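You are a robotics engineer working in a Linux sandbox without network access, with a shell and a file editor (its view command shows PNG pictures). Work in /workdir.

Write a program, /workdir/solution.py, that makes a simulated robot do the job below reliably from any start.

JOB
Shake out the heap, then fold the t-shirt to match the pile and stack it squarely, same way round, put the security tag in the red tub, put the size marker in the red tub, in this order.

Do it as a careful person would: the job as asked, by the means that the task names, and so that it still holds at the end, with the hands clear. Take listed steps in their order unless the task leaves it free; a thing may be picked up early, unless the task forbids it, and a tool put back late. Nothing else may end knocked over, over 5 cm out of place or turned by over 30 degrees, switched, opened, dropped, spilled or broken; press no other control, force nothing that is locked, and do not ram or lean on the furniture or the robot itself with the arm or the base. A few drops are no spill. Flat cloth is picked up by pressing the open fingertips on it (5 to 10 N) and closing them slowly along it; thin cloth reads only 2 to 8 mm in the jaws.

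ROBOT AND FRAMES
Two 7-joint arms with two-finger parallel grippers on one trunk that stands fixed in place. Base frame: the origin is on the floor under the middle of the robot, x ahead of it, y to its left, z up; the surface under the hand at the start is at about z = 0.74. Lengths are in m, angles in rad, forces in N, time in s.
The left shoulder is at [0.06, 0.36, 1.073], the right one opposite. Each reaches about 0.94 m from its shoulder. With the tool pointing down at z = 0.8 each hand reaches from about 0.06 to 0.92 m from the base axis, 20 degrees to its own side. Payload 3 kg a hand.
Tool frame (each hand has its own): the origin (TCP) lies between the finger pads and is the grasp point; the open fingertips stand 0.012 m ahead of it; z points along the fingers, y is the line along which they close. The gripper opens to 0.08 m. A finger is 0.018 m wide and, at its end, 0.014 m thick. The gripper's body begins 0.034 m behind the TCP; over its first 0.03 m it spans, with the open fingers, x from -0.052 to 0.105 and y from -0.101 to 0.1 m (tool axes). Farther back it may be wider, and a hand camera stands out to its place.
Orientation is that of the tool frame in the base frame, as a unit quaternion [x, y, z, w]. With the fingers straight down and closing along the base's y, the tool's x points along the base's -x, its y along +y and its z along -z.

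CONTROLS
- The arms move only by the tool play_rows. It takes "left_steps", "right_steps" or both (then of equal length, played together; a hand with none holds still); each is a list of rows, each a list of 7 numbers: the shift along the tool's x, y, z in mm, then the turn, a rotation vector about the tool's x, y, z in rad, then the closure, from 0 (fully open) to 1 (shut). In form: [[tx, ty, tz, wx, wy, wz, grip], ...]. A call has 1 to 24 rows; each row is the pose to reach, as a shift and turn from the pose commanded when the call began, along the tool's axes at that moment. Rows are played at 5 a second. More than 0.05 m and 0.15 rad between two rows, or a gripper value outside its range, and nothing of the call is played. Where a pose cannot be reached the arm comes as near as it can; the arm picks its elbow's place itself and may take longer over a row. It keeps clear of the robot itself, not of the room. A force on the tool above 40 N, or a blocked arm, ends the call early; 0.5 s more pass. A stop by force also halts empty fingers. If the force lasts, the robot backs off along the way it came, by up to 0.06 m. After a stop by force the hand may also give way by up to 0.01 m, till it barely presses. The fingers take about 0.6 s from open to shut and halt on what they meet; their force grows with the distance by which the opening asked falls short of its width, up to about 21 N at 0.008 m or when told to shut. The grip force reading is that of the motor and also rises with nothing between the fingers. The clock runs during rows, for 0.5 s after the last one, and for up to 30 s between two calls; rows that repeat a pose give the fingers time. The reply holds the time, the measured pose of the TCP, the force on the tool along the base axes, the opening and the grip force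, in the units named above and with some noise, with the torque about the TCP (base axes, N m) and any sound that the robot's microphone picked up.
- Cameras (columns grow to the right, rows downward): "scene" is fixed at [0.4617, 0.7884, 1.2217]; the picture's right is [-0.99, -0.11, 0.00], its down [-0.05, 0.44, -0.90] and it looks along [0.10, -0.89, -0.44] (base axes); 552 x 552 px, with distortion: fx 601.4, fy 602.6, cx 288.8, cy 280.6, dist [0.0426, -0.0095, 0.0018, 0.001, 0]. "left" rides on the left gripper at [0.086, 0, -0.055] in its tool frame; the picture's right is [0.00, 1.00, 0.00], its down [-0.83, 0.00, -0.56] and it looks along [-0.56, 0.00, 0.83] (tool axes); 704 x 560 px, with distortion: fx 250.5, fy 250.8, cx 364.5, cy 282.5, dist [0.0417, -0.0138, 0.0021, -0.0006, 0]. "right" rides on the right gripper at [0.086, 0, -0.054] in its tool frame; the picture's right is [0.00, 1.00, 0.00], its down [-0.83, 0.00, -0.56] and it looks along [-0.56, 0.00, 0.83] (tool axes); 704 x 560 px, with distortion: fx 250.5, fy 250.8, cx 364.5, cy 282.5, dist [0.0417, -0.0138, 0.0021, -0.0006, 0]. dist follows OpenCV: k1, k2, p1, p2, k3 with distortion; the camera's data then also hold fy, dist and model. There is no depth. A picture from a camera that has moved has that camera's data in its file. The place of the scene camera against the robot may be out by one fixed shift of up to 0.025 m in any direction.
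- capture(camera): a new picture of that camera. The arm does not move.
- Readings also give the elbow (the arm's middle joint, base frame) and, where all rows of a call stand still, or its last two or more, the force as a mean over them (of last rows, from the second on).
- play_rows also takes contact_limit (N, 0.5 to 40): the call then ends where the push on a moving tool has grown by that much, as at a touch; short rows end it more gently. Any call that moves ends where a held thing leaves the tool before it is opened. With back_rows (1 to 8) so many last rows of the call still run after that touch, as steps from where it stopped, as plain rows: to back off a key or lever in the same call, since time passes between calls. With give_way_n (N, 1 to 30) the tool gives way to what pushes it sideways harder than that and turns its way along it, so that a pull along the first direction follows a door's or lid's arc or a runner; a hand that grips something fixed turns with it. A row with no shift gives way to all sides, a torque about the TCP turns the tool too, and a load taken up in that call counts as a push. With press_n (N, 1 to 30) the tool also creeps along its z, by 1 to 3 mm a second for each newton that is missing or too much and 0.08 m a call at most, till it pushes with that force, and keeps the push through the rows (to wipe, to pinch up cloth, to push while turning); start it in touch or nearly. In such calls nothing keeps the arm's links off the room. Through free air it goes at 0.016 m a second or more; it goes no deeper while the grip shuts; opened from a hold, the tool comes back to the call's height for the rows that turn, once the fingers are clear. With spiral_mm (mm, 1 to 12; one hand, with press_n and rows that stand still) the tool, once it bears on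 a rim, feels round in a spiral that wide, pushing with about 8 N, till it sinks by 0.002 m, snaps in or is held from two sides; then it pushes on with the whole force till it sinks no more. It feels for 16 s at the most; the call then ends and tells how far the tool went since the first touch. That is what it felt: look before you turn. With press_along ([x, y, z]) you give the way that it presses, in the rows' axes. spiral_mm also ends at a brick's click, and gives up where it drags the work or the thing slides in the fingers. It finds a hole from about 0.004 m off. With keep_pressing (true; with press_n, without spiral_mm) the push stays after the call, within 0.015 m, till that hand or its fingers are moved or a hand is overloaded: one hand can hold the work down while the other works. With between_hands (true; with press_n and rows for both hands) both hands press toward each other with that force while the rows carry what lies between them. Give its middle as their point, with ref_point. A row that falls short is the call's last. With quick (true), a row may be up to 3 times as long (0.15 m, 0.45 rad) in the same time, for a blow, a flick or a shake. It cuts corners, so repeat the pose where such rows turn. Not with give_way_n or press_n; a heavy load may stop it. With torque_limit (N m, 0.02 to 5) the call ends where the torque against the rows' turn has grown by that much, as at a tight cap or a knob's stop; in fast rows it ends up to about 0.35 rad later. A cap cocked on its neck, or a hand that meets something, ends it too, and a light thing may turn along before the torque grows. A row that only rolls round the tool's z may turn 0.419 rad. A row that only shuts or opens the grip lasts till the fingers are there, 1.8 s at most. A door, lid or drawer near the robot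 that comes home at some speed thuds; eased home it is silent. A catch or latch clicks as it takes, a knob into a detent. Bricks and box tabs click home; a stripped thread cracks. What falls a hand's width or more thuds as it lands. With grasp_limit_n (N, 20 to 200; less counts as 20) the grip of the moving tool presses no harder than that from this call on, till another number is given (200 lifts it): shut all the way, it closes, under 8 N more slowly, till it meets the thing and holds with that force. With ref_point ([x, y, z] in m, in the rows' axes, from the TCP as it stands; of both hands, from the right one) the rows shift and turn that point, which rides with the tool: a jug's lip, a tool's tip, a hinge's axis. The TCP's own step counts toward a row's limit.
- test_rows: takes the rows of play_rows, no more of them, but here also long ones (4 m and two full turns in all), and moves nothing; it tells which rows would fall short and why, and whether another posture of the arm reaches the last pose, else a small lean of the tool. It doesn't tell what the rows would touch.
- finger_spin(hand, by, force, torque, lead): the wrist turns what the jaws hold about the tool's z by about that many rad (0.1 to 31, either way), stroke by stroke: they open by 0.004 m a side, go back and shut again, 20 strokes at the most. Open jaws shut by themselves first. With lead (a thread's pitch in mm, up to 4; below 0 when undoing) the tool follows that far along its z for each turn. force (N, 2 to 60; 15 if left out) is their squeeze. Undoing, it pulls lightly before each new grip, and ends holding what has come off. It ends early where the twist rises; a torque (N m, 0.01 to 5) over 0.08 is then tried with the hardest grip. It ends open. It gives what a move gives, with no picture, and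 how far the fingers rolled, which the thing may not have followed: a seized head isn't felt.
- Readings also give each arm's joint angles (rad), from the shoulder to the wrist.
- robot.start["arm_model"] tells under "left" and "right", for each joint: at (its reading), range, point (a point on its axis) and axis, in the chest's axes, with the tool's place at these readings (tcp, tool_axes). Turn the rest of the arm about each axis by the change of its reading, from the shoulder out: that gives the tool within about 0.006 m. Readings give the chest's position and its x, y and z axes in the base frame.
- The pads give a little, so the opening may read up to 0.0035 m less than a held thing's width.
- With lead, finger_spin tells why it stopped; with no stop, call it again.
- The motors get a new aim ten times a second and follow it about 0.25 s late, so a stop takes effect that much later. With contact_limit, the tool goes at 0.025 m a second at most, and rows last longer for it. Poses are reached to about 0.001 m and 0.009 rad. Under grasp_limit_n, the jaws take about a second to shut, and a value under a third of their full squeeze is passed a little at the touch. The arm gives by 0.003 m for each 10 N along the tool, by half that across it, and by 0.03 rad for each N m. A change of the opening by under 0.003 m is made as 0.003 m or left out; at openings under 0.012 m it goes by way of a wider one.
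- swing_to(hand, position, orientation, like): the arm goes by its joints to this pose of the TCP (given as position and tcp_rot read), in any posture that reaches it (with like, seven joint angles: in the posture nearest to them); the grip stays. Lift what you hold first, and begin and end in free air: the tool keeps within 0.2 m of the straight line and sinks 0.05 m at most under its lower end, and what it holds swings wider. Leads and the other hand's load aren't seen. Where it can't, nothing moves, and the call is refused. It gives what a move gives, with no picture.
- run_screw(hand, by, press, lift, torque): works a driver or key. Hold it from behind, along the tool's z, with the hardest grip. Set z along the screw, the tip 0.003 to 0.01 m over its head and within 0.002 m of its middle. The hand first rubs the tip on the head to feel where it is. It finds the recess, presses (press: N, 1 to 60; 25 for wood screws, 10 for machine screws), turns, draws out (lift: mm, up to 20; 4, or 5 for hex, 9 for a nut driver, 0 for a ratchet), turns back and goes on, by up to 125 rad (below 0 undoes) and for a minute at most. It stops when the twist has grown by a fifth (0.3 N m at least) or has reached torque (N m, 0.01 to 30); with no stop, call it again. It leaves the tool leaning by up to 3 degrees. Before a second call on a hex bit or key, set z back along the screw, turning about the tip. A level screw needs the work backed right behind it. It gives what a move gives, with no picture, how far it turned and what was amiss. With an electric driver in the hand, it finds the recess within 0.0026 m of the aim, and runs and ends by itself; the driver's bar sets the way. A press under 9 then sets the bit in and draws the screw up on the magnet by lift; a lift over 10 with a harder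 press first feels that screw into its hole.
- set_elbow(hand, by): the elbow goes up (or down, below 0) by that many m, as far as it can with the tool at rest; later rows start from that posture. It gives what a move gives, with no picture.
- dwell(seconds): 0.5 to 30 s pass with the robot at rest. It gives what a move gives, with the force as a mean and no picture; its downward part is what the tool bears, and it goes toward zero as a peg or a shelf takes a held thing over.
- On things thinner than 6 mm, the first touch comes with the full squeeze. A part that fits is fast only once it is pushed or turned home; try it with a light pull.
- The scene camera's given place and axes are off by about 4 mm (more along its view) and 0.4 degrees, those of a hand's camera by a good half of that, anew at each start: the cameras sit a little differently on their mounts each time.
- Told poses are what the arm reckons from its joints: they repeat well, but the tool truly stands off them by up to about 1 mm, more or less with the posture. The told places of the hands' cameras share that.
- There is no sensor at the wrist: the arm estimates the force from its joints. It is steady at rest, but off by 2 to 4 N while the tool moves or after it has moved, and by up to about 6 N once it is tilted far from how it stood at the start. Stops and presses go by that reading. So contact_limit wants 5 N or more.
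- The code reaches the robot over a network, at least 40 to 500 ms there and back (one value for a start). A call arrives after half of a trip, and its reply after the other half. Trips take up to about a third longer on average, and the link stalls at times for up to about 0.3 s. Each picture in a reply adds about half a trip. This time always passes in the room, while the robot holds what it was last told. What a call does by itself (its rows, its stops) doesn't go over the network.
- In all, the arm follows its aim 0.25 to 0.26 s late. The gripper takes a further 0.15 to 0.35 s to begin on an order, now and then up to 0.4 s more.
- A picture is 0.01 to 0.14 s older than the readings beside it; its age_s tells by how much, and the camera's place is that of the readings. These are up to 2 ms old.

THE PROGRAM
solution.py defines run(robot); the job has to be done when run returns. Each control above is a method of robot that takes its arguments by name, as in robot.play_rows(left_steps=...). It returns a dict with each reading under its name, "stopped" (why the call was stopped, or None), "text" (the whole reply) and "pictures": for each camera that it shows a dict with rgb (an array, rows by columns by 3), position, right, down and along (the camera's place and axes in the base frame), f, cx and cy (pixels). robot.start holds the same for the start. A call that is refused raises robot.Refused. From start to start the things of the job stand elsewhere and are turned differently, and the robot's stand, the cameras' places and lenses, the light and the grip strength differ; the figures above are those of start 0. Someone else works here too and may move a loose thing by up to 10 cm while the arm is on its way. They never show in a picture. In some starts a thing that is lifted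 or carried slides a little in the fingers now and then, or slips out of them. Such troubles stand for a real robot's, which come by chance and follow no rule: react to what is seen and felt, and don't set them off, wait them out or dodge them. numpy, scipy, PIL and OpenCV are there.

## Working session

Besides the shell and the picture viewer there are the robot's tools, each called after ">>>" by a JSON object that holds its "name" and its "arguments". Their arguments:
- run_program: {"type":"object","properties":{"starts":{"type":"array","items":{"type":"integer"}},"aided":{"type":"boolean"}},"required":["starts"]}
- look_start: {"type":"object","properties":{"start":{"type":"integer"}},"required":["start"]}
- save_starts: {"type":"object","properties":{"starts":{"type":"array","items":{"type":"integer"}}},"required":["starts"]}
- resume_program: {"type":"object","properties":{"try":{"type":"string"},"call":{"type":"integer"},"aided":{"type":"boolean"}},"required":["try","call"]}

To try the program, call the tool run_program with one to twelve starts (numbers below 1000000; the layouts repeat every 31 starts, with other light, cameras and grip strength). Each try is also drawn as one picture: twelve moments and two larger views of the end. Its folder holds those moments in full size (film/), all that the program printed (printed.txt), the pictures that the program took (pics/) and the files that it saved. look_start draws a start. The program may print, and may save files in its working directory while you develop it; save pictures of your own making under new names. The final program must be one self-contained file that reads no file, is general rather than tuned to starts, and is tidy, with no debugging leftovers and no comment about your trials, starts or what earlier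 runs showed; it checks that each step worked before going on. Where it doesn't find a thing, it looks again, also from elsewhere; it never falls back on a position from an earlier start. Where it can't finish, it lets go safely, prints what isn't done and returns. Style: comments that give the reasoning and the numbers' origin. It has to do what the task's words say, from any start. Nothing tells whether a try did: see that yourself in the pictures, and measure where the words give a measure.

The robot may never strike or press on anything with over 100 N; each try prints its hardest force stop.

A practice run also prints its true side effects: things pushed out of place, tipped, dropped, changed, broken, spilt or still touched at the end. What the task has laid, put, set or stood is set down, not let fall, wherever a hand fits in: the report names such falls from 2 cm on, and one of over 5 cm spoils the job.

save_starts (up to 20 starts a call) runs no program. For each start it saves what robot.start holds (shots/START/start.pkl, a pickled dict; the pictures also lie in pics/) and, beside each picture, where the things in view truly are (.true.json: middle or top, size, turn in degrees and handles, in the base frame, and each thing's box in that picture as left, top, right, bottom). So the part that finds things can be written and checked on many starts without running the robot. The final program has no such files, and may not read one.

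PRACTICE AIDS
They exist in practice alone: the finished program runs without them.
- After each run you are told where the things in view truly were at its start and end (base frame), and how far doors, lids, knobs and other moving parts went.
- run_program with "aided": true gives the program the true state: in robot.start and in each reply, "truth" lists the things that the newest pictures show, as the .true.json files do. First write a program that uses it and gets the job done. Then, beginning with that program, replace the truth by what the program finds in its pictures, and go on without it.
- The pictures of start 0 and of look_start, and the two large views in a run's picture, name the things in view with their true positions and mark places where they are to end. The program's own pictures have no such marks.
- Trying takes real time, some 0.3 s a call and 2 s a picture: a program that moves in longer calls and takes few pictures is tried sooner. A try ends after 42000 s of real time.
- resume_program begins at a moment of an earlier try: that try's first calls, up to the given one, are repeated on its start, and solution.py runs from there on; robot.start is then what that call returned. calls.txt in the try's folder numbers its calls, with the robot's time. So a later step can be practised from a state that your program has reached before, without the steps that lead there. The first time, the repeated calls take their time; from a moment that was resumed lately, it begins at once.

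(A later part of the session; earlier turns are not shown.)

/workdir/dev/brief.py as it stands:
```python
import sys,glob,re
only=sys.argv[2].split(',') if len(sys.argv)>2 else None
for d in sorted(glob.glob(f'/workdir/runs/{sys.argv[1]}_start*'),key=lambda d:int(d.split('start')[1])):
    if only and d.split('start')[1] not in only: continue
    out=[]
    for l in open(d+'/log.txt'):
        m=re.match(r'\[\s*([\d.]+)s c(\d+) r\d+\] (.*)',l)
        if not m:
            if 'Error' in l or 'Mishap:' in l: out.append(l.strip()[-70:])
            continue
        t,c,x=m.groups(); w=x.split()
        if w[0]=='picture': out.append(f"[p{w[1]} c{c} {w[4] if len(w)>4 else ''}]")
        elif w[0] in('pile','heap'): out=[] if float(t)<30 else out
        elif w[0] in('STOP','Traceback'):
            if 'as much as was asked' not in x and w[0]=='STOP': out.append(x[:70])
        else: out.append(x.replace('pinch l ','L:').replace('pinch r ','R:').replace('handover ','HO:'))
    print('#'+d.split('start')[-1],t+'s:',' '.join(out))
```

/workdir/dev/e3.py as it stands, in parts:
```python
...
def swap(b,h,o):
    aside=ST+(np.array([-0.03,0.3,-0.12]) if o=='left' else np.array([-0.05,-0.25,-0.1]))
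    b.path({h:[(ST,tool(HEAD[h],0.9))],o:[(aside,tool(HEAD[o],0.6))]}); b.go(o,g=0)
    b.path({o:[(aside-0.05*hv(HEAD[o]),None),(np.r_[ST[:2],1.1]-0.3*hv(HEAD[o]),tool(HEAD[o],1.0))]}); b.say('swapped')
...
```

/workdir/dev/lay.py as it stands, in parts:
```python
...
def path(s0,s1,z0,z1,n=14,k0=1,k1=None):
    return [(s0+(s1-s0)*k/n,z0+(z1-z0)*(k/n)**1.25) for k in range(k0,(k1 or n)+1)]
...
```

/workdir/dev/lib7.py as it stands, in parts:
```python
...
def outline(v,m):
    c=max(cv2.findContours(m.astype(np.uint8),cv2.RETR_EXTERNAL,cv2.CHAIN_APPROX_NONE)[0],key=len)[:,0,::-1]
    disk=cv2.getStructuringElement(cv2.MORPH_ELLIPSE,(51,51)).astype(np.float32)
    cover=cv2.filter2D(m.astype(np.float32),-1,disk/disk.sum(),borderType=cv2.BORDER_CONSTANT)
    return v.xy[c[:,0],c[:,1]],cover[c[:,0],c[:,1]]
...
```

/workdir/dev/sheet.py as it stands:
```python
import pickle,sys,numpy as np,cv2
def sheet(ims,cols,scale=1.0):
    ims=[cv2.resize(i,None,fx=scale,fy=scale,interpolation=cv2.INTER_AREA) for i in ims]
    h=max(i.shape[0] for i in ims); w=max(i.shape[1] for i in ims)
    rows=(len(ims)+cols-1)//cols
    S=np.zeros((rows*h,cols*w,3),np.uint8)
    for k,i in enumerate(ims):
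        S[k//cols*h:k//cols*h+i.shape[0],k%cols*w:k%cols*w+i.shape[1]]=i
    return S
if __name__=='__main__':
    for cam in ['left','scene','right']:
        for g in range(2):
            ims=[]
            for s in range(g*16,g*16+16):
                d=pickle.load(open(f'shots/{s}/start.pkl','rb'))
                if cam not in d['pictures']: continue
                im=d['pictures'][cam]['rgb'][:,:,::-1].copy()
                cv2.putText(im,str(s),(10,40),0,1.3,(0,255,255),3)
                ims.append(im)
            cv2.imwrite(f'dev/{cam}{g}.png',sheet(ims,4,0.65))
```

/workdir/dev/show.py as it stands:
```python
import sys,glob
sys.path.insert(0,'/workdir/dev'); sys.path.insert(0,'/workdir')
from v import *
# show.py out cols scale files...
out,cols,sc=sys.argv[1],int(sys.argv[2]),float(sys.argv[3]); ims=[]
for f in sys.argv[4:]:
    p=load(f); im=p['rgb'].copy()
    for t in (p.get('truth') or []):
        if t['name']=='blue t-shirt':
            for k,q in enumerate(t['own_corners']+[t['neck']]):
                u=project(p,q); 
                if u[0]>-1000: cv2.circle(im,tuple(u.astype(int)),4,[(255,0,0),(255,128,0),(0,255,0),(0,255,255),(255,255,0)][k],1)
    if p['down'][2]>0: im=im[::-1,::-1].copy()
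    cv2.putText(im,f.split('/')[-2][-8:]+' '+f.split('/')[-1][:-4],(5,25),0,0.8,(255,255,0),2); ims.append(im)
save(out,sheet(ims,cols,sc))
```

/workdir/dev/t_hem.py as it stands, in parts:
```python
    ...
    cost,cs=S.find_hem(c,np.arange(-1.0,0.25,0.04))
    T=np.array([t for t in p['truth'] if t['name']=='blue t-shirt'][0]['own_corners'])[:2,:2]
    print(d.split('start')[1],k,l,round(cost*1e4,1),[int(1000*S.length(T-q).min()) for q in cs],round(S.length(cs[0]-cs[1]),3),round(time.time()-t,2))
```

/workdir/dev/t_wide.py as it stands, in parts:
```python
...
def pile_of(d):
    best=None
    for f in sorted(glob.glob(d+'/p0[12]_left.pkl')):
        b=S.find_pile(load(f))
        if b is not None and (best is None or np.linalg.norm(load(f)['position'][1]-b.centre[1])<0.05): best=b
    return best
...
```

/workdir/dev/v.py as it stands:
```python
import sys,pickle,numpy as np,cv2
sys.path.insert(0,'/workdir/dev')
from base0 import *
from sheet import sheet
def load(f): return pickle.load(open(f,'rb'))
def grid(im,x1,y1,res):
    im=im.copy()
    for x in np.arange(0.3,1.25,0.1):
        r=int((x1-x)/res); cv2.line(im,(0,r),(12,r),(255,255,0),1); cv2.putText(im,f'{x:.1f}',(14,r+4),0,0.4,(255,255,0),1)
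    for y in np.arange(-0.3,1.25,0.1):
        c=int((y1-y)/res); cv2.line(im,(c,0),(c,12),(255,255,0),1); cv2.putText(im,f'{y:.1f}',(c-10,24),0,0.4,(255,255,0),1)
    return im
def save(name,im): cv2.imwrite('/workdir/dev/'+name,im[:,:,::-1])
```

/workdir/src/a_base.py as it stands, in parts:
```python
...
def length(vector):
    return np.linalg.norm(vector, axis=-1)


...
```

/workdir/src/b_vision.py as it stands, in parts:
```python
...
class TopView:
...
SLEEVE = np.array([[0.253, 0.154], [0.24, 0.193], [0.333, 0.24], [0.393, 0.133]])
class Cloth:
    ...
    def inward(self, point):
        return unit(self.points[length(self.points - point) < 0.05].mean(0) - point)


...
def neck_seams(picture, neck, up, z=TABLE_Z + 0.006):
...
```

>>> {"name": "run_program", "arguments": {"starts": [0,1,2,3,4,5,6,13,14,27], "aided": true}}

```text
start 0: the program ran to its end; ended at 131 s after 50 calls; force stops 0; side effects: tee is still touched; picture: runs/024_start0/film.png
truly, at the start (base frame, m): blue t-shirt middle [0.651, 0.368, 0.77], its own corners (two of the hem, then the upper outer ends) [[0.722, 0.376, 0.742], [0.666, 0.369, 0.741], [0.615, 0.469, 0.741], [0.711, 0.292, 0.741]], the middle of its top edge [0.564, 0.394, 0.744], 20% lying open; security tag middle [0.487, -0.124, 0.749], turned 162.0 degrees; red tub top [0.598, -0.119, 0.743], turned -91.0 degrees; size marker middle [0.468, -0.172, 0.75], turned -82.0 degrees; lint sheet pack middle [0.615, -0.499, 0.807], turned -86.0 degrees; rim block pack middle [0.545, -0.499, 0.802], turned -85.0 degrees; display hook middle [0.735, -0.44, 0.807], turned -90.0 degrees; lint sheet pack middle [0.545, -0.582, 0.807], turned -85.0 degrees; display hook middle [0.735, -0.5, 0.807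], turned -90.0 degrees; rim block pack middle [0.615, -0.582, 0.802], turned -94.0 degrees; display hook middle [0.735, -0.56, 0.807], turned -90.0 degrees; red tub middle [0.598, -0.119, 0.762], turned -91.0 degrees; folded blue t-shirt middle [0.577, 0.088, 0.771], turned -82.0 degrees; folded blue t-shirt middle [0.589, 0.098, 0.75], turned -84.0 degrees
truly, at the end (base frame, m): blue t-shirt middle [0.609, 0.39, 0.794], its own corners (two of the hem, then the upper outer ends) [[0.553, 0.405, 0.864], [0.518, 0.203, 0.766], [0.547, 0.358, 0.958], [0.734, 0.568, 0.764]], the middle of its top edge [0.531, 0.51, 0.779], 41% lying open; security tag middle [0.487, -0.124, 0.749], turned 162.0 degrees; size marker middle [0.468, -0.172, 0.75], turned -82.0 degrees; folded blue t-shirt middle [0.577, 0.088, 0.771], turned -82.0 degrees; folded blue t-shirt middle [0.589, 0.098, 0.75], turned -84.0 degrees; red tub middle [0.598, -0.119, 0.762], turned -91.0 degrees

start 1: the program ran to its end; ended at 188 s after 77 calls; force stops 0; side effects: tee is still touched; picture: runs/024_start1/film.png
truly, at the start (base frame, m): blue t-shirt middle [0.668, 0.393, 0.77], its own corners (two of the hem, then the upper outer ends) [[0.598, 0.385, 0.742], [0.653, 0.391, 0.741], [0.705, 0.291, 0.741], [0.609, 0.468, 0.741]], the middle of its top edge [0.755, 0.366, 0.744], 20% lying open; security tag middle [0.482, -0.1, 0.749], turned -159.0 degrees; red tub top [0.653, -0.163, 0.743], turned -90.0 degrees; size marker middle [0.545, -0.14, 0.75], turned 71.0 degrees; folded blue t-shirt middle [0.571, 0.076, 0.771], turned -96.0 degrees; folded blue t-shirt middle [0.581, 0.074, 0.75], turned -98.0 degrees; rim block pack middle [0.545,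 -0.499, 0.802], turned -85.0 degrees; lint sheet pack middle [0.615, -0.499, 0.807], turned -86.0 degrees; red tub middle [0.653, -0.163, 0.762], turned -90.0 degrees; lint sheet pack middle [0.545, -0.582, 0.807], turned -85.0 degrees; display hook middle [0.735, -0.44, 0.807], turned -90.0 degrees; rim block pack middle [0.615, -0.582, 0.802], turned -94.0 degrees; display hook middle [0.735, -0.5, 0.807], turned -90.0 degrees
truly, at the end (base frame, m): blue t-shirt middle [0.611, 0.401, 0.769], its own corners (two of the hem, then the upper outer ends) [[0.49, 0.342, 0.904], [0.54, 0.569, 0.743], [0.77, 0.575, 0.751], [0.485, 0.21, 0.759]], the middle of its top edge [0.604, 0.42, 0.787], 45% lying open; folded blue t-shirt middle [0.571, 0.076, 0.771], turned -96.0 degrees; folded blue t-shirt middle [0.581, 0.074, 0.75], turned -98.0 degrees

start 2: the program ran to its end; ended at 201 s after 96 calls; force stops 0; side effects: none; picture: runs/024_start2/film.png
truly, at the start (base frame, m): blue t-shirt middle [0.651, 0.317, 0.77], its own corners (two of the hem, then the upper outer ends) [[0.722, 0.325, 0.742], [0.667, 0.319, 0.741], [0.615, 0.419, 0.741], [0.711, 0.242, 0.741]], the middle of its top edge [0.564, 0.344, 0.744], 20% lying open; security tag middle [0.466, -0.219, 0.751], turned -52.0 degrees; red tub top [0.627, -0.203, 0.743], turned -103.0 degrees; size marker middle [0.475, -0.136, 0.75], turned -128.0 degrees; folded blue t-shirt middle [0.576, 0.022, 0.771], turned -88.0 degrees; folded blue t-shirt middle [0.586, 0.027, 0.75], turned -90.0 degrees; rim block pack middle [0.545, -0.549, 0.802], turned -85.0 degrees; lint sheet pack middle [0.615, -0.549, 0.807], turned -86.0 degrees; red tub middle [0.627, -0.203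, 0.762], turned -103.0 degrees; lint sheet pack middle [0.545, -0.632, 0.807], turned -86.0 degrees; display hook middle [0.735, -0.49, 0.807], turned -90.0 degrees; rim block pack middle [0.615, -0.632, 0.802], turned -94.0 degrees; display hook middle [0.735, -0.55, 0.807], turned -90.0 degrees; clothes basket middle [0.87, -0.071, 0.765], turned -86.0 degrees
truly, at the end (base frame, m): blue t-shirt middle [0.633, 0.516, 0.744], its own corners (two of the hem, then the upper outer ends) [[0.819, 0.321, 0.755], [0.871, 0.617, 0.76], [0.573, 0.747, 0.743], [0.481, 0.317, 0.753]], the middle of its top edge [0.444, 0.568, 0.742], 94% lying open; security tag middle [0.466, -0.219, 0.751], turned -52.0 degrees; red tub top [0.627, -0.203, 0.743], turned -103.0 degrees; size marker middle [0.475, -0.136, 0.75], turned -128.0 degrees; red tub middle [0.627, -0.203, 0.762], turned -103.0 degrees; rim block pack middle [0.545, -0.549, 0.802], turned -85.0 degrees; lint sheet pack middle [0.615, -0.549, 0.807], turned -86.0 degrees; folded blue t-shirt middle [0.576, 0.022, 0.771], turned -88.0 degrees; lint sheet pack middle [0.545, -0.632, 0.807], turned -86.0 degrees; folded blue t-shirt middle [0.586, 0.027, 0.75], turned -90.0 degrees

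start 3: the program ran to its end; ended at 117 s after 52 calls; force stops 0; side effects: tee is still touched; picture: runs/024_start3/film.png
truly, at the start (base frame, m): blue t-shirt middle [0.669, 0.493, 0.77], its own corners (two of the hem, then the upper outer ends) [[0.598, 0.485, 0.742], [0.653, 0.491, 0.741], [0.705, 0.391, 0.741], [0.609, 0.568, 0.741]], the middle of its top edge [0.756, 0.466, 0.744], 20% lying open; security tag middle [0.533, -0.047, 0.749], turned 75.0 degrees; red tub top [0.65, -0.057, 0.743], turned -85.0 degrees; size marker middle [0.549, -0.12, 0.75], turned -116.0 degrees; folded blue t-shirt middle [0.576, 0.174, 0.771], turned -79.0 degrees; folded blue t-shirt middle [0.587, 0.186, 0.75], turned -82.0 degrees; rim block pack middle [0.545, -0.399, 0.802], turned -85.0 degrees; lint sheet pack middle [0.615, -0.399, 0.807], turned -86.0 degrees; lint sheet pack middle [0.545, -0.482, 0.807], turned -86.0 degrees; red tub middle [0.65, -0.057, 0.762], turned -85.0 degrees; rim block pack middle [0.615, -0.482, 0.802], turned -94.0 degrees; display hook middle [0.735, -0.34, 0.807], turned -90.0 degrees; display hook middle [0.735, -0.4, 0.807], turned -90.0 degrees
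truly, at the end (base frame, m): blue t-shirt middle [0.662, 0.393, 0.79], its own corners (two of the hem, then the upper outer ends) [[0.627, 0.203, 0.79], [0.61, 0.381, 0.742], [0.784, 0.616, 0.752], [0.545, 0.353, 0.959]], the middle of its top edge [0.565, 0.478, 0.755], 50% lying open; security tag middle [0.533, -0.047, 0.749], turned 75.0 degrees; red tub top [0.65, -0.057, 0.743], turned -85.0 degrees; size marker middle [0.549, -0.12, 0.75], turned -116.0 degrees; folded blue t-shirt middle [0.576, 0.174, 0.771], turned -79.0 degrees; folded blue t-shirt middle [0.587, 0.186, 0.75], turned -82.0 degrees; red tub middle [0.65, -0.057, 0.762], turned -85.0 degrees

start 4: the program ran to its end; ended at 239 s after 95 calls; force stops 0; side effects: none; picture: runs/024_start4/film.png
truly, at the start (base frame, m): blue t-shirt middle [0.668, 0.493, 0.77], its own corners (two of the hem, then the upper outer ends) [[0.598, 0.485, 0.742], [0.653, 0.491, 0.741], [0.705, 0.391, 0.741], [0.609, 0.568, 0.741]], the middle of its top edge [0.755, 0.466, 0.744], 20% lying open; security tag middle [0.517, -0.007, 0.751], turned -64.0 degrees; red tub top [0.577, -0.137, 0.743], turned -158.0 degrees; size marker middle [0.467, 0.004, 0.75], turned -133.0 degrees; folded blue t-shirt middle [0.567, 0.143, 0.771], turned -88.0 degrees; folded blue t-shirt middle [0.577, 0.148, 0.75], turned -90.0 degrees; red tub middle [0.577, -0.137, 0.762], turned -158.0 degrees; rim block pack middle [0.545, -0.399, 0.802], turned -85.0 degrees; lint sheet pack middle [0.615, -0.399, 0.807], turned -86.0 degrees; lint sheet pack middle [0.545, -0.482, 0.807], turned -85.0 degrees; display hook middle [0.735, -0.34, 0.807], turned -90.0 degrees; rim block pack middle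 [0.615, -0.482, 0.802], turned -94.0 degrees; clothes basket middle [0.865, 0.026, 0.765], turned -90.0 degrees; display hook middle [0.735, -0.4, 0.807], turned -90.0 degrees
truly, at the end (base frame, m): blue t-shirt middle [0.628, 0.507, 0.743], its own corners (two of the hem, then the upper outer ends) [[0.816, 0.304, 0.756], [0.866, 0.604, 0.76], [0.587, 0.766, 0.75], [0.47, 0.299, 0.75]], the middle of its top edge [0.435, 0.555, 0.742], 99% lying open; security tag middle [0.517, -0.007, 0.751], turned -64.0 degrees; red tub top [0.577, -0.137, 0.743], turned -158.0 degrees; size marker middle [0.467, 0.004, 0.75], turned -133.0 degrees; rim block pack middle [0.545, -0.399, 0.802], turned -85.0 degrees; lint sheet pack middle [0.615, -0.399, 0.807], turned -86.0 degrees; lint sheet pack middle [0.545, -0.482, 0.807], turned -85.0 degrees; red tub middle [0.577, -0.137, 0.762], turned -158.0 degrees; rim block pack middle [0.615, -0.482, 0.802], turned -94.0 degrees; display hook middle [0.735, -0.34, 0.807], turned -90.0 degrees; display hook middle [0.735, -0.4, 0.807], turned -90.0 degrees; display hook middle [0.735, -0.46, 0.807], turned -90.0 degrees

start 5: the program ran to its end; ended at 204 s after 96 calls; force stops 0; side effects: none; picture: runs/024_start5/film.png
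truly, at the start (base frame, m): blue t-shirt middle [0.669, 0.393, 0.77], its own corners (two of the hem, then the upper outer ends) [[0.598, 0.385, 0.742], [0.653, 0.391, 0.741], [0.705, 0.291, 0.741], [0.609, 0.468, 0.741]], the middle of its top edge [0.756, 0.366, 0.744], 20% lying open; security tag middle [0.492, -0.201, 0.749], turned 15.0 degrees; red tub top [0.634, -0.145, 0.743], turned -100.0 degrees; size marker middle [0.466, -0.094, 0.75], turned 159.0 degrees; folded blue t-shirt middle [0.583, 0.071, 0.771], turned -95.0 degrees; folded blue t-shirt middle [0.593, 0.069, 0.75], turned -97.0 degrees; rim block pack middle [0.545, -0.499, 0.802], turned -85.0 degrees; red tub middle [0.634, -0.145, 0.762], turned -100.0 degrees; lint sheet pack middle [0.615, -0.499, 0.807], turned -86.0 degrees; display hook middle [0.735, -0.44, 0.807], turned -90.0 degrees; lint sheet pack middle [0.545, -0.582, 0.807], turned -86.0 degrees; rim block pack middle [0.615, -0.582, 0.802], turned -94.0 degrees; display hook middle [0.735, -0.5, 0.807], turned -90.0 degrees; clothes basket middle [0.877, -0.038, 0.765], turned -86.0 degrees; display hook middle [0.735, -0.56, 0.807], turned -90.0 degrees
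truly, at the end (base frame, m): blue t-shirt middle [0.719, 0.392, 0.752], its own corners (two of the hem, then the upper outer ends) [[0.82, 0.611, 0.749], [0.655, 0.502, 0.753], [0.63, 0.224, 0.759], [0.704, 0.544, 0.747]], the middle of its top edge [0.606, 0.311, 0.743], 40% lying open; security tag middle [0.492, -0.201, 0.749], turned 15.0 degrees; red tub top [0.634, -0.145, 0.743], turned -100.0 degrees; size marker middle [0.466, -0.094, 0.75], turned 159.0 degrees; folded blue t-shirt middle [0.583, 0.071, 0.771], turned -95.0 degrees; folded blue t-shirt middle [0.593, 0.069, 0.75], turned -97.0 degrees; red tub middle [0.634, -0.145, 0.762], turned -100.0 degrees

start 6: the program ran to its end; ended at 162 s after 78 calls; force stops 0; side effects: tee is still touched; picture: runs/024_start6/film.png
truly, at the start (base frame, m): blue t-shirt middle [0.668, 0.393, 0.77], its own corners (two of the hem, then the upper outer ends) [[0.598, 0.385, 0.742], [0.653, 0.391, 0.741], [0.705, 0.291, 0.741], [0.609, 0.468, 0.741]], the middle of its top edge [0.755, 0.366, 0.744], 20% lying open; security tag middle [0.549, -0.163, 0.749], turned -23.0 degrees; red tub top [0.67, -0.162, 0.743], turned -91.0 degrees; size marker middle [0.485, -0.132, 0.75], turned -147.0 degrees; folded blue t-shirt middle [0.582, 0.057, 0.771], turned -89.0 degrees; folded blue t-shirt middle [0.592, 0.061, 0.75], turned -91.0 degrees; lint sheet pack middle [0.615, -0.499, 0.807], turned -86.0 degrees; display hook middle [0.735, -0.44, 0.807], turned -90.0 degrees; rim block pack middle [0.545, -0.499, 0.802], turned -85.0 degrees; display hook middle [0.735, -0.5, 0.807], turned -90.0 degrees; red tub middle [0.67, -0.162, 0.762], turned -91.0 degrees; rim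 block pack middle [0.615, -0.582, 0.802], turned -94.0 degrees; lint sheet pack middle [0.545, -0.582, 0.807], turned -85.0 degrees; display hook middle [0.735, -0.56, 0.807], turned -90.0 degrees
truly, at the end (base frame, m): blue t-shirt middle [0.668, 0.421, 0.778], its own corners (two of the hem, then the upper outer ends) [[0.538, 0.334, 0.951], [0.581, 0.239, 0.752], [0.785, 0.526, 0.756], [0.655, 0.557, 0.741]], the middle of its top edge [0.812, 0.535, 0.754], 46% lying open; security tag middle [0.549, -0.163, 0.749], turned -23.0 degrees; red tub top [0.67, -0.162, 0.743], turned -91.0 degrees; size marker middle [0.485, -0.132, 0.75], turned -147.0 degrees; folded blue t-shirt middle [0.582, 0.057, 0.771], turned -89.0 degrees; folded blue t-shirt middle [0.592, 0.061, 0.75], turned -91.0 degrees

start 13: the program ran to its end; ended at 111 s after 52 calls; force stops 0; side effects: tee is still touched; picture: runs/024_start13/film.png
truly, at the start (base frame, m): blue t-shirt middle [0.669, 0.293, 0.77], its own corners (two of the hem, then the upper outer ends) [[0.598, 0.285, 0.742], [0.653, 0.291, 0.741], [0.705, 0.191, 0.741], [0.609, 0.368, 0.741]], the middle of its top edge [0.755, 0.266, 0.744], 20% lying open; security tag middle [0.596, -0.206, 0.749], turned -172.0 degrees; red tub top [0.626, -0.321, 0.743], turned 93.0 degrees; size marker middle [0.482, -0.253, 0.75], turned -22.0 degrees; folded blue t-shirt middle [0.583, -0.065, 0.771], turned -84.0 degrees; folded blue t-shirt middle [0.594, -0.057, 0.75], turned -87.0 degrees; rim block pack middle [0.545, -0.599, 0.802], turned -85.0 degrees; red tub middle [0.626, -0.321, 0.762], turned 93.0 degrees; lint sheet pack middle [0.615, -0.599, 0.807], turned -86.0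 degrees; lint sheet pack middle [0.545, -0.682, 0.807], turned -85.0 degrees; rim block pack middle [0.615, -0.682, 0.802], turned -94.0 degrees; display hook middle [0.735, -0.54, 0.807], turned -90.0 degrees
truly, at the end (base frame, m): blue t-shirt middle [0.616, 0.385, 0.792], its own corners (two of the hem, then the upper outer ends) [[0.584, 0.401, 0.863], [0.486, 0.221, 0.746], [0.551, 0.363, 0.959], [0.774, 0.565, 0.746]], the middle of its top edge [0.587, 0.514, 0.784], 36% lying open; security tag middle [0.596, -0.206, 0.749], turned -172.0 degrees; red tub top [0.626, -0.321, 0.743], turned 93.0 degrees; size marker middle [0.482, -0.253, 0.75], turned -22.0 degrees; folded blue t-shirt middle [0.583, -0.065, 0.771], turned -84.0 degrees; folded blue t-shirt middle [0.594, -0.057, 0.75], turned -87.0 degrees

start 14: the program ran to its end; ended at 289 s after 121 calls; force stops 0; side effects: none; picture: runs/024_start14/film.png
truly, at the start (base frame, m): blue t-shirt middle [0.669, 0.293, 0.77], its own corners (two of the hem, then the upper outer ends) [[0.598, 0.285, 0.742], [0.653, 0.291, 0.741], [0.705, 0.191, 0.741], [0.609, 0.368, 0.741]], the middle of its top edge [0.755, 0.266, 0.744], 20% lying open; security tag middle [0.482, -0.199, 0.749], turned 93.0 degrees; red tub top [0.655, -0.247, 0.743], turned -81.0 degrees; size marker middle [0.552, -0.274, 0.75], turned 7.0 degrees; rim block pack middle [0.545, -0.599, 0.802], turned -85.0 degrees; lint sheet pack middle [0.615, -0.599, 0.807], turned -86.0 degrees; folded blue t-shirt middle [0.582, -0.05, 0.771], turned -85.0 degrees; folded blue t-shirt middle [0.594, -0.042, 0.75], turned -87.0 degrees; red tub middle [0.655, -0.247, 0.762], turned -81.0 degrees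; display hook middle [0.735, -0.54, 0.807], turned -90.0 degrees; lint sheet pack middle [0.545, -0.682, 0.807], turned -85.0 degrees; rim block pack middle [0.615, -0.682, 0.802], turned -94.0 degrees; display hook middle [0.735, -0.6, 0.807], turned -90.0 degrees; display hook middle [0.735, -0.66, 0.807], turned -90.0 degrees; clothes basket middle [0.885, -0.124, 0.765], turned -83.0 degrees
truly, at the end (base frame, m): blue t-shirt middle [0.646, 0.516, 0.744], its own corners (two of the hem, then the upper outer ends) [[0.807, 0.334, 0.766], [0.863, 0.615, 0.761], [0.601, 0.767, 0.75], [0.492, 0.312, 0.754]], the middle of its top edge [0.456, 0.564, 0.742], 92% lying open; security tag middle [0.482, -0.199, 0.749], turned 93.0 degrees; red tub top [0.655, -0.247, 0.743], turned -81.0 degrees; size marker middle [0.552, -0.274, 0.75], turned 7.0 degrees; red tub middle [0.655, -0.247, 0.762], turned -81.0 degrees; folded blue t-shirt middle [0.582, -0.05, 0.771], turned -85.0 degrees; folded blue t-shirt middle [0.594, -0.042, 0.75], turned -87.0 degrees; rim block pack middle [0.545, -0.599, 0.802], turned -85.0 degrees; lint sheet pack middle [0.615, -0.599, 0.807], turned -86.0 degrees

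start 27: the program ran to its end; ended at 60 s after 26 calls; force stops 0; side effects: none; picture: runs/024_start27/film.png
truly, at the start (base frame, m): blue t-shirt middle [0.651, 0.468, 0.77], its own corners (two of the hem, then the upper outer ends) [[0.722, 0.476, 0.742], [0.666, 0.469, 0.741], [0.615, 0.569, 0.741], [0.711, 0.392, 0.741]], the middle of its top edge [0.564, 0.494, 0.744], 20% lying open; security tag middle [0.518, -0.095, 0.749], turned -92.0 degrees; red tub top [0.647, 0.01, 0.743], turned -88.0 degrees; size marker middle [0.548, -0.036, 0.75], turned -142.0 degrees; lint sheet pack middle [0.615, -0.399, 0.807], turned -86.0 degrees; rim block pack middle [0.545, -0.399, 0.802], turned -85.0 degrees; display hook middle [0.735, -0.34, 0.807], turned -90.0 degrees; folded blue t-shirt middle [0.575, 0.213, 0.771], turned -82.0 degrees; folded blue t-shirt middle [0.586, 0.224, 0.75], turned -84.0 degrees; display hook middle [0.735, -0.4, 0.807], turned -90.0 degrees; lint sheet pack middle [0.545, -0.482, 0.807], turned -85.0 degrees; rim block pack middle [0.615, -0.482, 0.802], turned -94.0 degrees; display hook middle [0.735, -0.46, 0.807], turned -90.0 degrees; red tub middle [0.647, 0.01, 0.762], turned -88.0 degrees
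truly, at the end (base frame, m): blue t-shirt middle [0.607, 0.59, 0.762], its own corners (two of the hem, then the upper outer ends) [[0.591, 0.487, 0.742], [0.534, 0.416, 0.742], [0.607, 0.516, 0.741], [0.56, 0.776, 0.745]], the middle of its top edge [0.665, 0.624, 0.742], 34% lying open; security tag middle [0.518, -0.095, 0.749], turned -92.0 degrees; red tub top [0.647, 0.01, 0.743], turned -88.0 degrees; size marker middle [0.548, -0.036, 0.75], turned -142.0 degrees; folded blue t-shirt middle [0.575, 0.213, 0.771], turned -82.0 degrees; folded blue t-shirt middle [0.586, 0.224, 0.75], turned -84.0 degrees; red tub middle [0.647, 0.01, 0.762], turned -88.0 degrees
```

```bash
cd /workdir; python3 dev/brief.py 024
```

```text
#0 131.0s: [p3 c11 0.3] L:s3:0 g3.7 [p4 c18 0.37] L:h1:0 g3.1 HO:g4.8 [p5 c30 0.29] L:s3:0 g2.7 taut 0.35 0.416  [p6 c41 0.57] wide area 0.091 depths 0.22 0.16 hem 15.0 [p7 c46 0.6] L:s2:0 g2.7 MISHAP the right hand fell short
#1 187.9s: [p3 c11 0.3] L:s2:1 g2.0 [p4 c18 0.38] L:h0:1 g2.2 HO:g5.9 [p5 c30 0.34] L:s2:0 g4.5 taut 0.35 0.416  [p6 c41 0.67] wide area 0.102 depths 0.26 0.2 hem 14.9 [p7 c46 0.73] L:s3:2 g4.2 HO:g7.0 [p8 c56 0.48] L:s2:2 g3.1 taut 0.33 0.415  [p9 c67 0.58] wide area 0.088 depths 0.22 0.18 hem 2.2 [p10 c72 0.62] hem 2.4 [0.482 0.352] [0.63  0.608] R:h0:2 g4.5 L:h1:2 g8.4 STOP stopped in row 4 (left hand): the held thing left the tool; the c MISHAP stopped in row 4 (left hand): the held thing left the tool; the commanded pose is now the measured one
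#2 201.1s: [p4 c13 0.3] L:n:4/s2:7 g2.4 [p5 c20 0.31] L:h0:1/h1:3 g3.3 HO:g7.0 [p6 c32 0.23] L:n:5/s2:5 g4.0 taut 0.25 0.347 stop [p7 c43 0.42] wide area 0.07 depths 0.22 0.17 hem 17.6 [p8 c48 0.46] L:s3:1 g2.4 HO:g3.1 [p9 c58 0.3] L:s2:8 g2.9 taut 0.22 0.379 stop [p10 c70 0.56] wide area 0.09 depths 0.24 0.21 hem 3.5 [p11 c75 0.58] hem 3.8 [0.466 0.376] [0.636 0.624] R:h0:1 g3.3 L:h1:0 g3.3 [p12 c89 0.95] fit 0.027 [0.444 0.564] -0.5 area 0.142 stroke [0.77 0.38] [0.04 0.09] 0.28 [p13 c93 0.94] fit 0.029 [0.453 0.553] -0.22 area 0.141 [p14 c95 0.94] seams 0.092 0.065 h0-left neck [0.444 0.568] MISHAP the left hand fell short
#3 116.9s: [p4 c13 0.35] L:s2:1 g3.0 [p5 c20 0.37] L:h0:1 g4.1 HO:g4.8 [p6 c32 0.25] L:s2:1 g2.6 taut 0.34 0.417  [p7 c43 0.62] wide area 0.09 depths 0.25 0.18 hem 16.8 [p8 c48 0.66] L:s3:0 g2.2 MISHAP the right hand fell short
#4 239.2s: [p4 c13 0.31] L:s2:1 g3.1 [p5 c20 0.32] L:h0:1 g2.4 HO:g4.1 [p6 c32 0.31] L:s2:1 g3.7 taut 0.35 0.415  [p7 c43 0.64] wide area 0.096 depths 0.28 0.22 hem 13.6 [p8 c48 0.67] L:s3:1 g2.4 HO:g5.1 [p9 c58 0.48] L:s2:2 g3.1 taut 0.35 0.414  [p10 c69 0.66] wide area 0.101 depths 0.25 0.23 hem 0.0 [p11 c74 0.67] hem -0.0 [0.454 0.374] [0.604 0.648] R:h0:1 g2.4 L:h1:2 g2.7 [p12 c88 0.98] fit 0.038 [0.44  0.568] -0.5 area 0.146 stroke [0.77 0.39] [0.05 0.09] 0.28 [p13 c92 0.99] fit 0.041 [0.446 0.553] -0.25 area 0.149 [p14 c94 0.99] seams 0.089 0.049 h0-left neck [0.435 0.555] MISHAP the left hand fell short
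#5 203.8s: [p3 c11 0.32] L:s3:0/h0:6 g3.4 [p4 c18 0.43] L:s2:1/h1:6 g3.4 HO:g6.5 [p5 c30 0.32] L:h0:0 g2.4 taut 0.31 0.415  [p6 c41 0.52] wide area 0.083 depths 0.2 0.21 hem 12.3 [p7 c46 0.58] L:n:4 g2.1 HO:g3.3 [p8 c56 0.28] L:h0:2 g3.7 taut 0.27 0.388 stop [p9 c67 0.48] wide area 0.078 depths 0.18 0.13 hem 35.0 [p10 c72 0.51] L:s2:0 g4.6 HO:g6.1 [p11 c82 0.27] L:h0:2 g3.2 taut 0.28 0.414  [p12 c93 0.37] wide area 0.059 depths 0.11 0.1 hem 11.7 MISHAP the shirt did not open out
#6 162.1s: [p4 c13 0.33] L:s2:1 g2.2 [p5 c20 0.38] L:h0:1 g1.9 HO:g4.3 [p6 c32 0.31] L:s2:0/n:4 g3.1 taut 0.35 0.414  [p7 c43 0.42] wide area 0.067 depths 0.14 0.11 hem 17.9 [p8 c48 0.44] L:h1:1/s3:6 g2.7 HO:g2.6 [p9 c58 0.23] L:s2:1/n:1 g3.6 taut 0.22 0.34 stop [p10 c69 0.53] wide area 0.088 depths 0.19 0.19 hem 12.8 [p11 c74 0.54] L:h0:2 g2.0 MISHAP the right hand fell short
#13 111.4s: [p4 c13 0.3] L:s3:1/h0:7 g3.1 [p5 c20 0.48] L:h1:1/s2:6 g2.9 HO:g6.2 [p6 c32 0.33] L:s3:1 g2.7 taut 0.35 0.416  [p7 c43 0.5] wide area 0.081 depths 0.2 0.11 hem 14.1 [p8 c48 0.54] L:s2:1 g2.2 MISHAP the right hand fell short
#14 289.0s: [p4 c13 0.3] L:s2:0 g1.8 [p5 c20 0.39] L:h0:0 g1.8 HO:g3.8 [p6 c32 0.31] L:s2:1/n:4 g2.8 taut 0.35 0.414  [p7 c43 0.41] wide area 0.064 depths 0.14 0.1 hem 22.4 [p8 c48 0.44] L:h1:0 g2.4 HO:g2.4 [p9 c58 0.25] L:s2:1/n:4 g3.5 taut 0.22 0.359 stop [p10 c69 0.67] wide area 0.112 depths 0.27 0.27 hem 22.1 [p11 c74 0.72] L:s3:1 g2.1 HO:g3.2 [p12 c84 0.44] L:s2:6 g3.8 taut 0.26 0.383 stop [p13 c95 0.64] wide area 0.102 depths 0.26 0.26 hem 0.2 [p14 c100 0.66] hem 0.0 [0.44  0.356] [0.554 0.624] R:h0:1 g2.8 L:h1:2 g4.2 [p15 c114 0.93] fit 0.047 [0.439 0.576] -0.52 area 0.14 stroke [0.76 0.39] [0.05 0.09] 0.3 [p16 c118 0.92] fit 0.05 [0.457 0.553] -0.22 area 0.139 [p17 c120 0.92] seams 0.086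 0.065 h0-left neck [0.456 0.564] MISHAP the left hand fell short
#27 60.4s: [p4 c13 0.29] L:s3:0 g1.9 [p5 c20 0.48] L:h1:1 g1.8 STOP stopped in row 8 (left hand): the held thing left the tool; the c MISHAP stopped in row 8 (left hand): the held thing left the tool; the commanded pose is now the measured one
```

```bash
cd /workdir && for s in 0 3 13 6 2 4 27 1; do echo "#$s"; tail -3 runs/024_start$s/moves.txt | cut -c1-400; done; python3 dev/tp.py o.png 6 0.0026 024:2:12,13 024:4:12,13 024:14:15,16 024:1:9,10 024:5:6,9 024:6:7,10 024:14:7,10 024:2:7,10 024:0:6 024:13:7; python3 dev/show.py o2.png 3 0.6 runs/024_start2/p14_left.pkl runs/024_start4/p14_left.pkl runs/024_start14/p17_left.pkl
```

```text
#0
49 124.7 {} | l n3 [0.5009, 0.3574, 0.8479] gap 0.0027 F [-1.0, 0.0, -1.6] q [0.698, 0.178, -0.649, 2.588, 0.244, 0.428, -1.19]
50 131.0 {'quick': True} | l n12 [0.55, 0.3614, 0.9749] gap 0.0024 F [0.0, -1.6, 1.9] q [0.22, 0.387, -0.504, 1.906, 0.686, 1.71, -2.693] | r n12 [0.4654, 0.2348, 0.9587] gap 0.0643 F [0.3, 0.9, -0.7] q [2.857, -1.724, -1.618, 1.979, -2.639, 0.848, -2.058]
      ['right hand out of reach, approached as far as the arm can: row 12 (row 12: joint 1, 2 at its end (1 is at the shoulder); short by 0.042 m and 0.0 rad)']
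#3
51 111.0 {} | l n3 [0.4724, 0.3909, 0.8483] gap 0.0022 F [-0.9, -0.6, -0.8] q [0.468, 0.091, -0.518, 2.686, 0.122, 0.377, -1.255]
52 116.9 {'quick': True} | l n12 [0.5499, 0.3595, 0.9748] gap 0.0022 F [1.0, -0.9, -0.4] q [0.15, 0.37, -0.419, 1.909, 0.654, 1.688, -2.674] | r n12 [0.4657, 0.2343, 0.959] gap 0.0636 F [-1.6, 0.3, -0.9] q [2.855, -1.724, -1.618, 1.981, -2.644, 0.852, -2.058]
      ['right hand out of reach, approached as far as the arm can: row 12 (row 12: joint 1, 2 at its end (1 is at the shoulder); short by 0.042 m and 0.0 rad)']
#13
51 105.4 {} | l n3 [0.5062, 0.3498, 0.8465] gap 0.0022 F [-0.4, 1.5, -0.8] q [0.347, 0.159, -0.305, 2.58, 0.12, 0.408, -1.175]
52 111.4 {'quick': True} | l n12 [0.5499, 0.3604, 0.9756] gap 0.0022 F [-1.8, 3.4, -0.4] q [-0.044, 0.344, -0.206, 1.92, 0.606, 1.649, -2.628] | r n12 [0.4652, 0.2348, 0.9578] gap 0.0645 F [0.2, 1.5, 0.5] q [2.857, -1.723, -1.62, 1.979, -2.632, 0.848, -2.065]
      ['right hand out of reach, approached as far as the arm can: row 12 (row 12: joint 1, 2 at its end (1 is at the shoulder); short by 0.042 m and 0.0 rad)']
#6
77 156.1 {} | l n3 [0.4949, 0.2885, 0.848] gap 0.002 F [1.6, -1.0, 0.8] q [0.41, 0.141, -0.234, 2.597, 0.07, 0.408, -1.058]
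78 162.1 {'quick': True} | l n12 [0.55, 0.3604, 0.9749] gap 0.002 F [-1.2, -3.4, 1.8] q [-0.037, 0.346, -0.215, 1.92, 0.607, 1.649, -2.632] | r n12 [0.4664, 0.2343, 0.9577] gap 0.0641 F [0.9, -0.9, -0.8] q [2.857, -1.723, -1.618, 1.979, -2.637, 0.852, -2.063]
      ['right hand out of reach, approached as far as the arm can: row 12 (row 12: joint 1, 2 at its end (1 is at the shoulder); short by 0.042 m and 0.0 rad)']
#2
94 197.4 {'quick': True} | l n3 [0.5111, 0.5463, 0.9195] gap 0.0796 F [-1.3, 1.4, 0.1] q [0.347, 0.215, -0.723, 2.248, 0.068, 0.967, -0.421]
96 201.1 {'quick': True} | l n8 [0.8378, 0.6267, 0.8575] gap 0.0396 F [-0.3, 0.9, -0.1] q [-0.339, 1.382, -0.202, 0.403, 0.473, 1.307, -1.339]
      ['left hand out of reach, approached as far as the arm can: row 4 (row 4: the arm is stretched; short by 0.021 m and 0.052 rad)']
#4
93 234.1 {'quick': True} | l n3 [0.5036, 0.5475, 0.9219] gap 0.0796 F [0.5, -0.2, 1.0] q [0.649, 0.278, -1.035, 2.264, 0.168, 0.979, -0.513]
95 239.2 {'quick': True} | l n8 [0.8426, 0.6151, 0.8565] gap 0.0398 F [-0.6, -0.4, -0.7] q [-0.265, 1.326, -0.354, 0.532, 0.648, 1.265, -1.417]
      ['left hand out of reach, approached as far as the arm can: row 4 (row 4: the arm is stretched; short by 0.012 m and 0.035 rad)']
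#27
25 56.9 {'hand': 'right'} | r n0 [0.3801, 0.0999, 0.9998] gap 0.08 F [-0.1, 1.8, 0.8] q [0.771, -0.003, 0.192, 2.449, 0.017, 0.244, -3.157]
26 60.4 {'quick': True} | l n15 [0.5813, 0.5134, 1.1126] gap 0.0 F [1.4, 0.1, 1.6] q [-0.201, 0.096, -0.253, 1.848, 0.468, 1.473, -1.988] | r n15 [0.4078, 0.1474, 0.9859] gap 0.064 F [-1.3, 0.8, 0.1] q [0.503, 0.272, 0.332, 2.065, -2.145, -0.051, -1.161]
      ['stopped in row 8 (left hand): the held thing left the tool; the commanded pose is now the measured one']
#1
76 186.1 {'press_n': 7} | l n4 [0.6366, 0.5907, 0.7542] gap 0.0084 F [-1.4, 1.1, 7.0] q [-0.108, 0.754, -0.267, 1.887, 0.354, 0.546, -2.705]
77 187.9 {'quick': True} | l n9 [0.6363, 0.5934, 0.9179] gap 0.0 F [-1.6, 0.2, -0.4] q [-0.021, 0.431, -0.387, 1.93, 0.218, 0.819, -2.611] | r n9 [0.4989, 0.3556, 0.9158] gap 0.0045 F [1.1, 0.2, -0.4] q [0.864, 0.901, 0.195, 1.33, -0.319, 0.349, -2.955]
      ['stopped in row 4 (left hand): the held thing left the tool; the commanded pose is now the measured one']
```

View /workdir/dev/o.png

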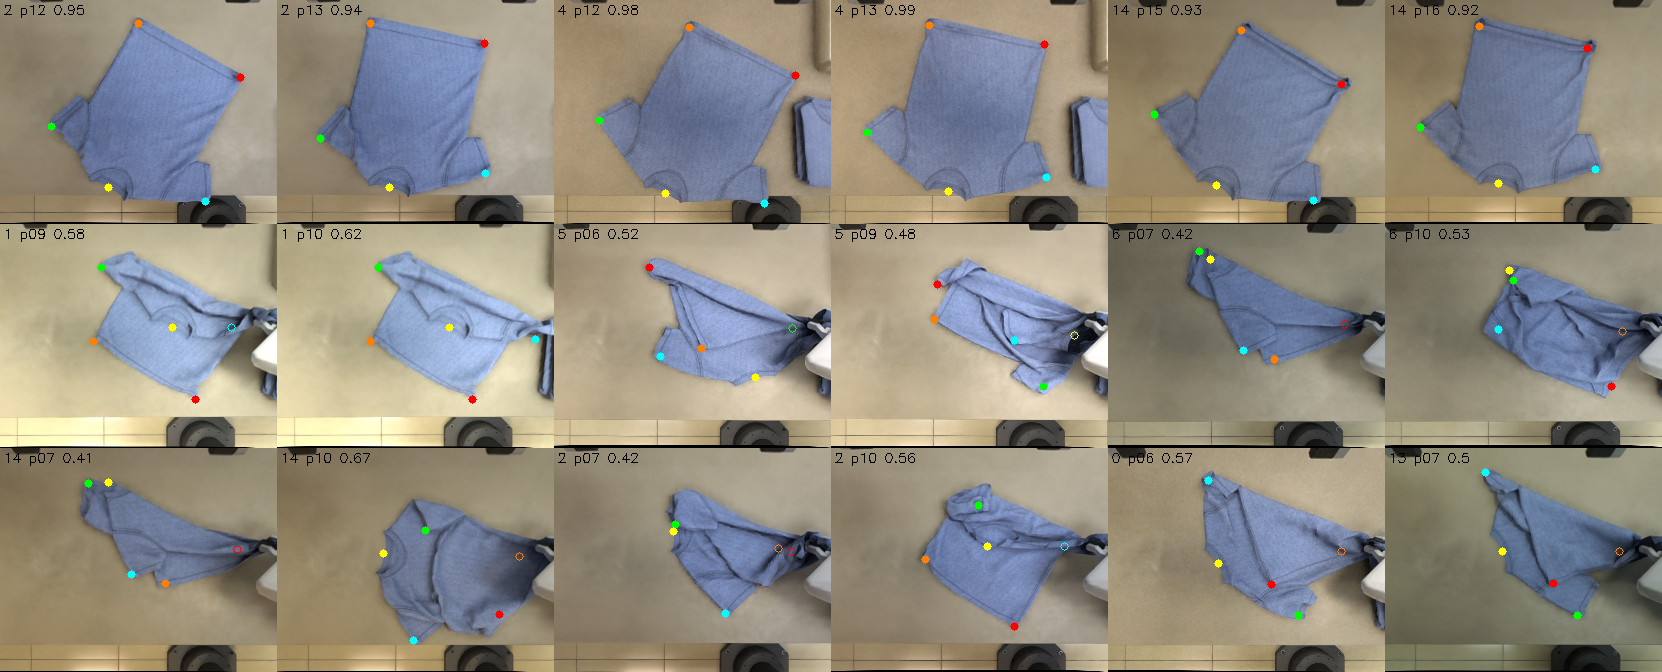

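View /workdir/dev/o2.png

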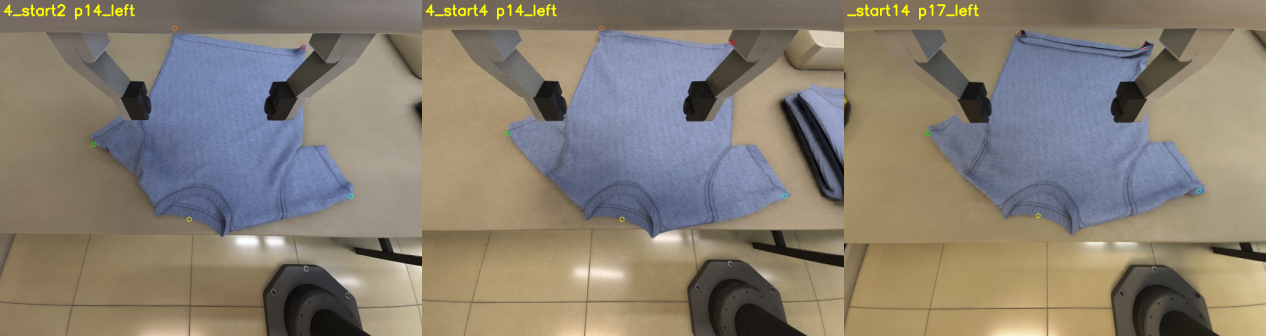

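```bash
cd /workdir
cat > dev/t_face.py <<'E'
import sys,time; sys.path.insert(0,'/workdir/dev')
from t_wide import *
from v import save,sheet
import cv2
ims=[]
for spec in sys.argv[1:]:
    run,st,k=spec.split(':'); d=f'/workdir/runs/{run}_start{st}'; p=load(f'{d}/p{int(k):02d}_left.pkl'); c=S.Cloth(p,pile_of(d)); W=S.WIDE_LINE
    T=[t for t in p['truth'] if t['name']=='blue t-shirt'][0]; C=np.array(T['own_corners']+[T['neck']])[:,:2]
    t=time.time(); res=[]
    deep=c.outline[(c.outline-W.far)@W.inward>0.08]
    for q in deep[::20]:
        up=-c.inward(q); f,b=S.neck_seams(p,q-0.02*up,up); res.append((f,b,S.length(q-C[4])))
    res=np.array(res); i=res[:,0].argmax(); near=res[res[:,2]<0.04]
    print(spec,'max',res[i].round(3),'at neck',near[:,0].max(initial=0).round(3),'else',res[res[:,2]>0.08][:,0].max(initial=0).round(3),round(time.time()-t,1))
    v=S.TopView(p,C[4],(0.1,0.1),cell=0.001); im=v.rgb.astype(np.uint8)[::-1,::-1].copy(); cv2.putText(im,spec,(3,14),0,0.45,(0,0,0),1); ims.append(im)
save('o.png',sheet(ims,8))
E
python3 dev/t_face.py 022:1:6 022:3:7 024:1:6 024:3:7 024:4:7 024:2:7 024:14:10 022:0:6 022:4:7 022:27:7 022:14:7 024:0:6 024:13:7 024:5:6 022:5:6 022:6:7
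```

```text
022:1:6 max [0.066 0.043 0.052] at neck 0.061 else 0.054 7.1
022:3:7 max [0.066 0.037 0.041] at neck 0.063 else 0.048 6.3
024:1:6 max [0.057 0.035 0.019] at neck 0.057 else 0.056 7.4
024:3:7 max [0.064 0.042 0.039] at neck 0.064 else 0.055 6.9
024:4:7 max [0.071 0.038 0.048] at neck 0.068 else 0.071 7.8
024:2:7 max [0.155 0.069 0.29 ] at neck 0.051 else 0.155 5.7
024:14:10 max [0.065 0.007 0.226] at neck 0.061 else 0.065 8.1
022:0:6 max [0.074 0.    0.269] at neck 0.011 else 0.074 6.2
022:4:7 max [0.102 0.048 0.041] at neck 0.025 else 0.083 5.9
022:27:7 max [0.058 0.007 0.227] at neck 0.006 else 0.058 4.1
022:14:7 max [0.058 0.04  0.049] at neck 0.058 else 0.04 5.5
024:0:6 max [0.071 0.007 0.24 ] at neck 0.02 else 0.071 8.5
024:13:7 max [0.137 0.044 0.06 ] at neck 0.115 else 0.103 5.9
024:5:6 max [0.074 0.021 0.075] at neck 0.019 else 0.072 7.5
022:5:6 max [0.187 0.067 0.019] at neck 0.187 else 0.08 4.8
022:6:7 max [0.163 0.055 0.257] at neck 0.038 else 0.163 4.5
```

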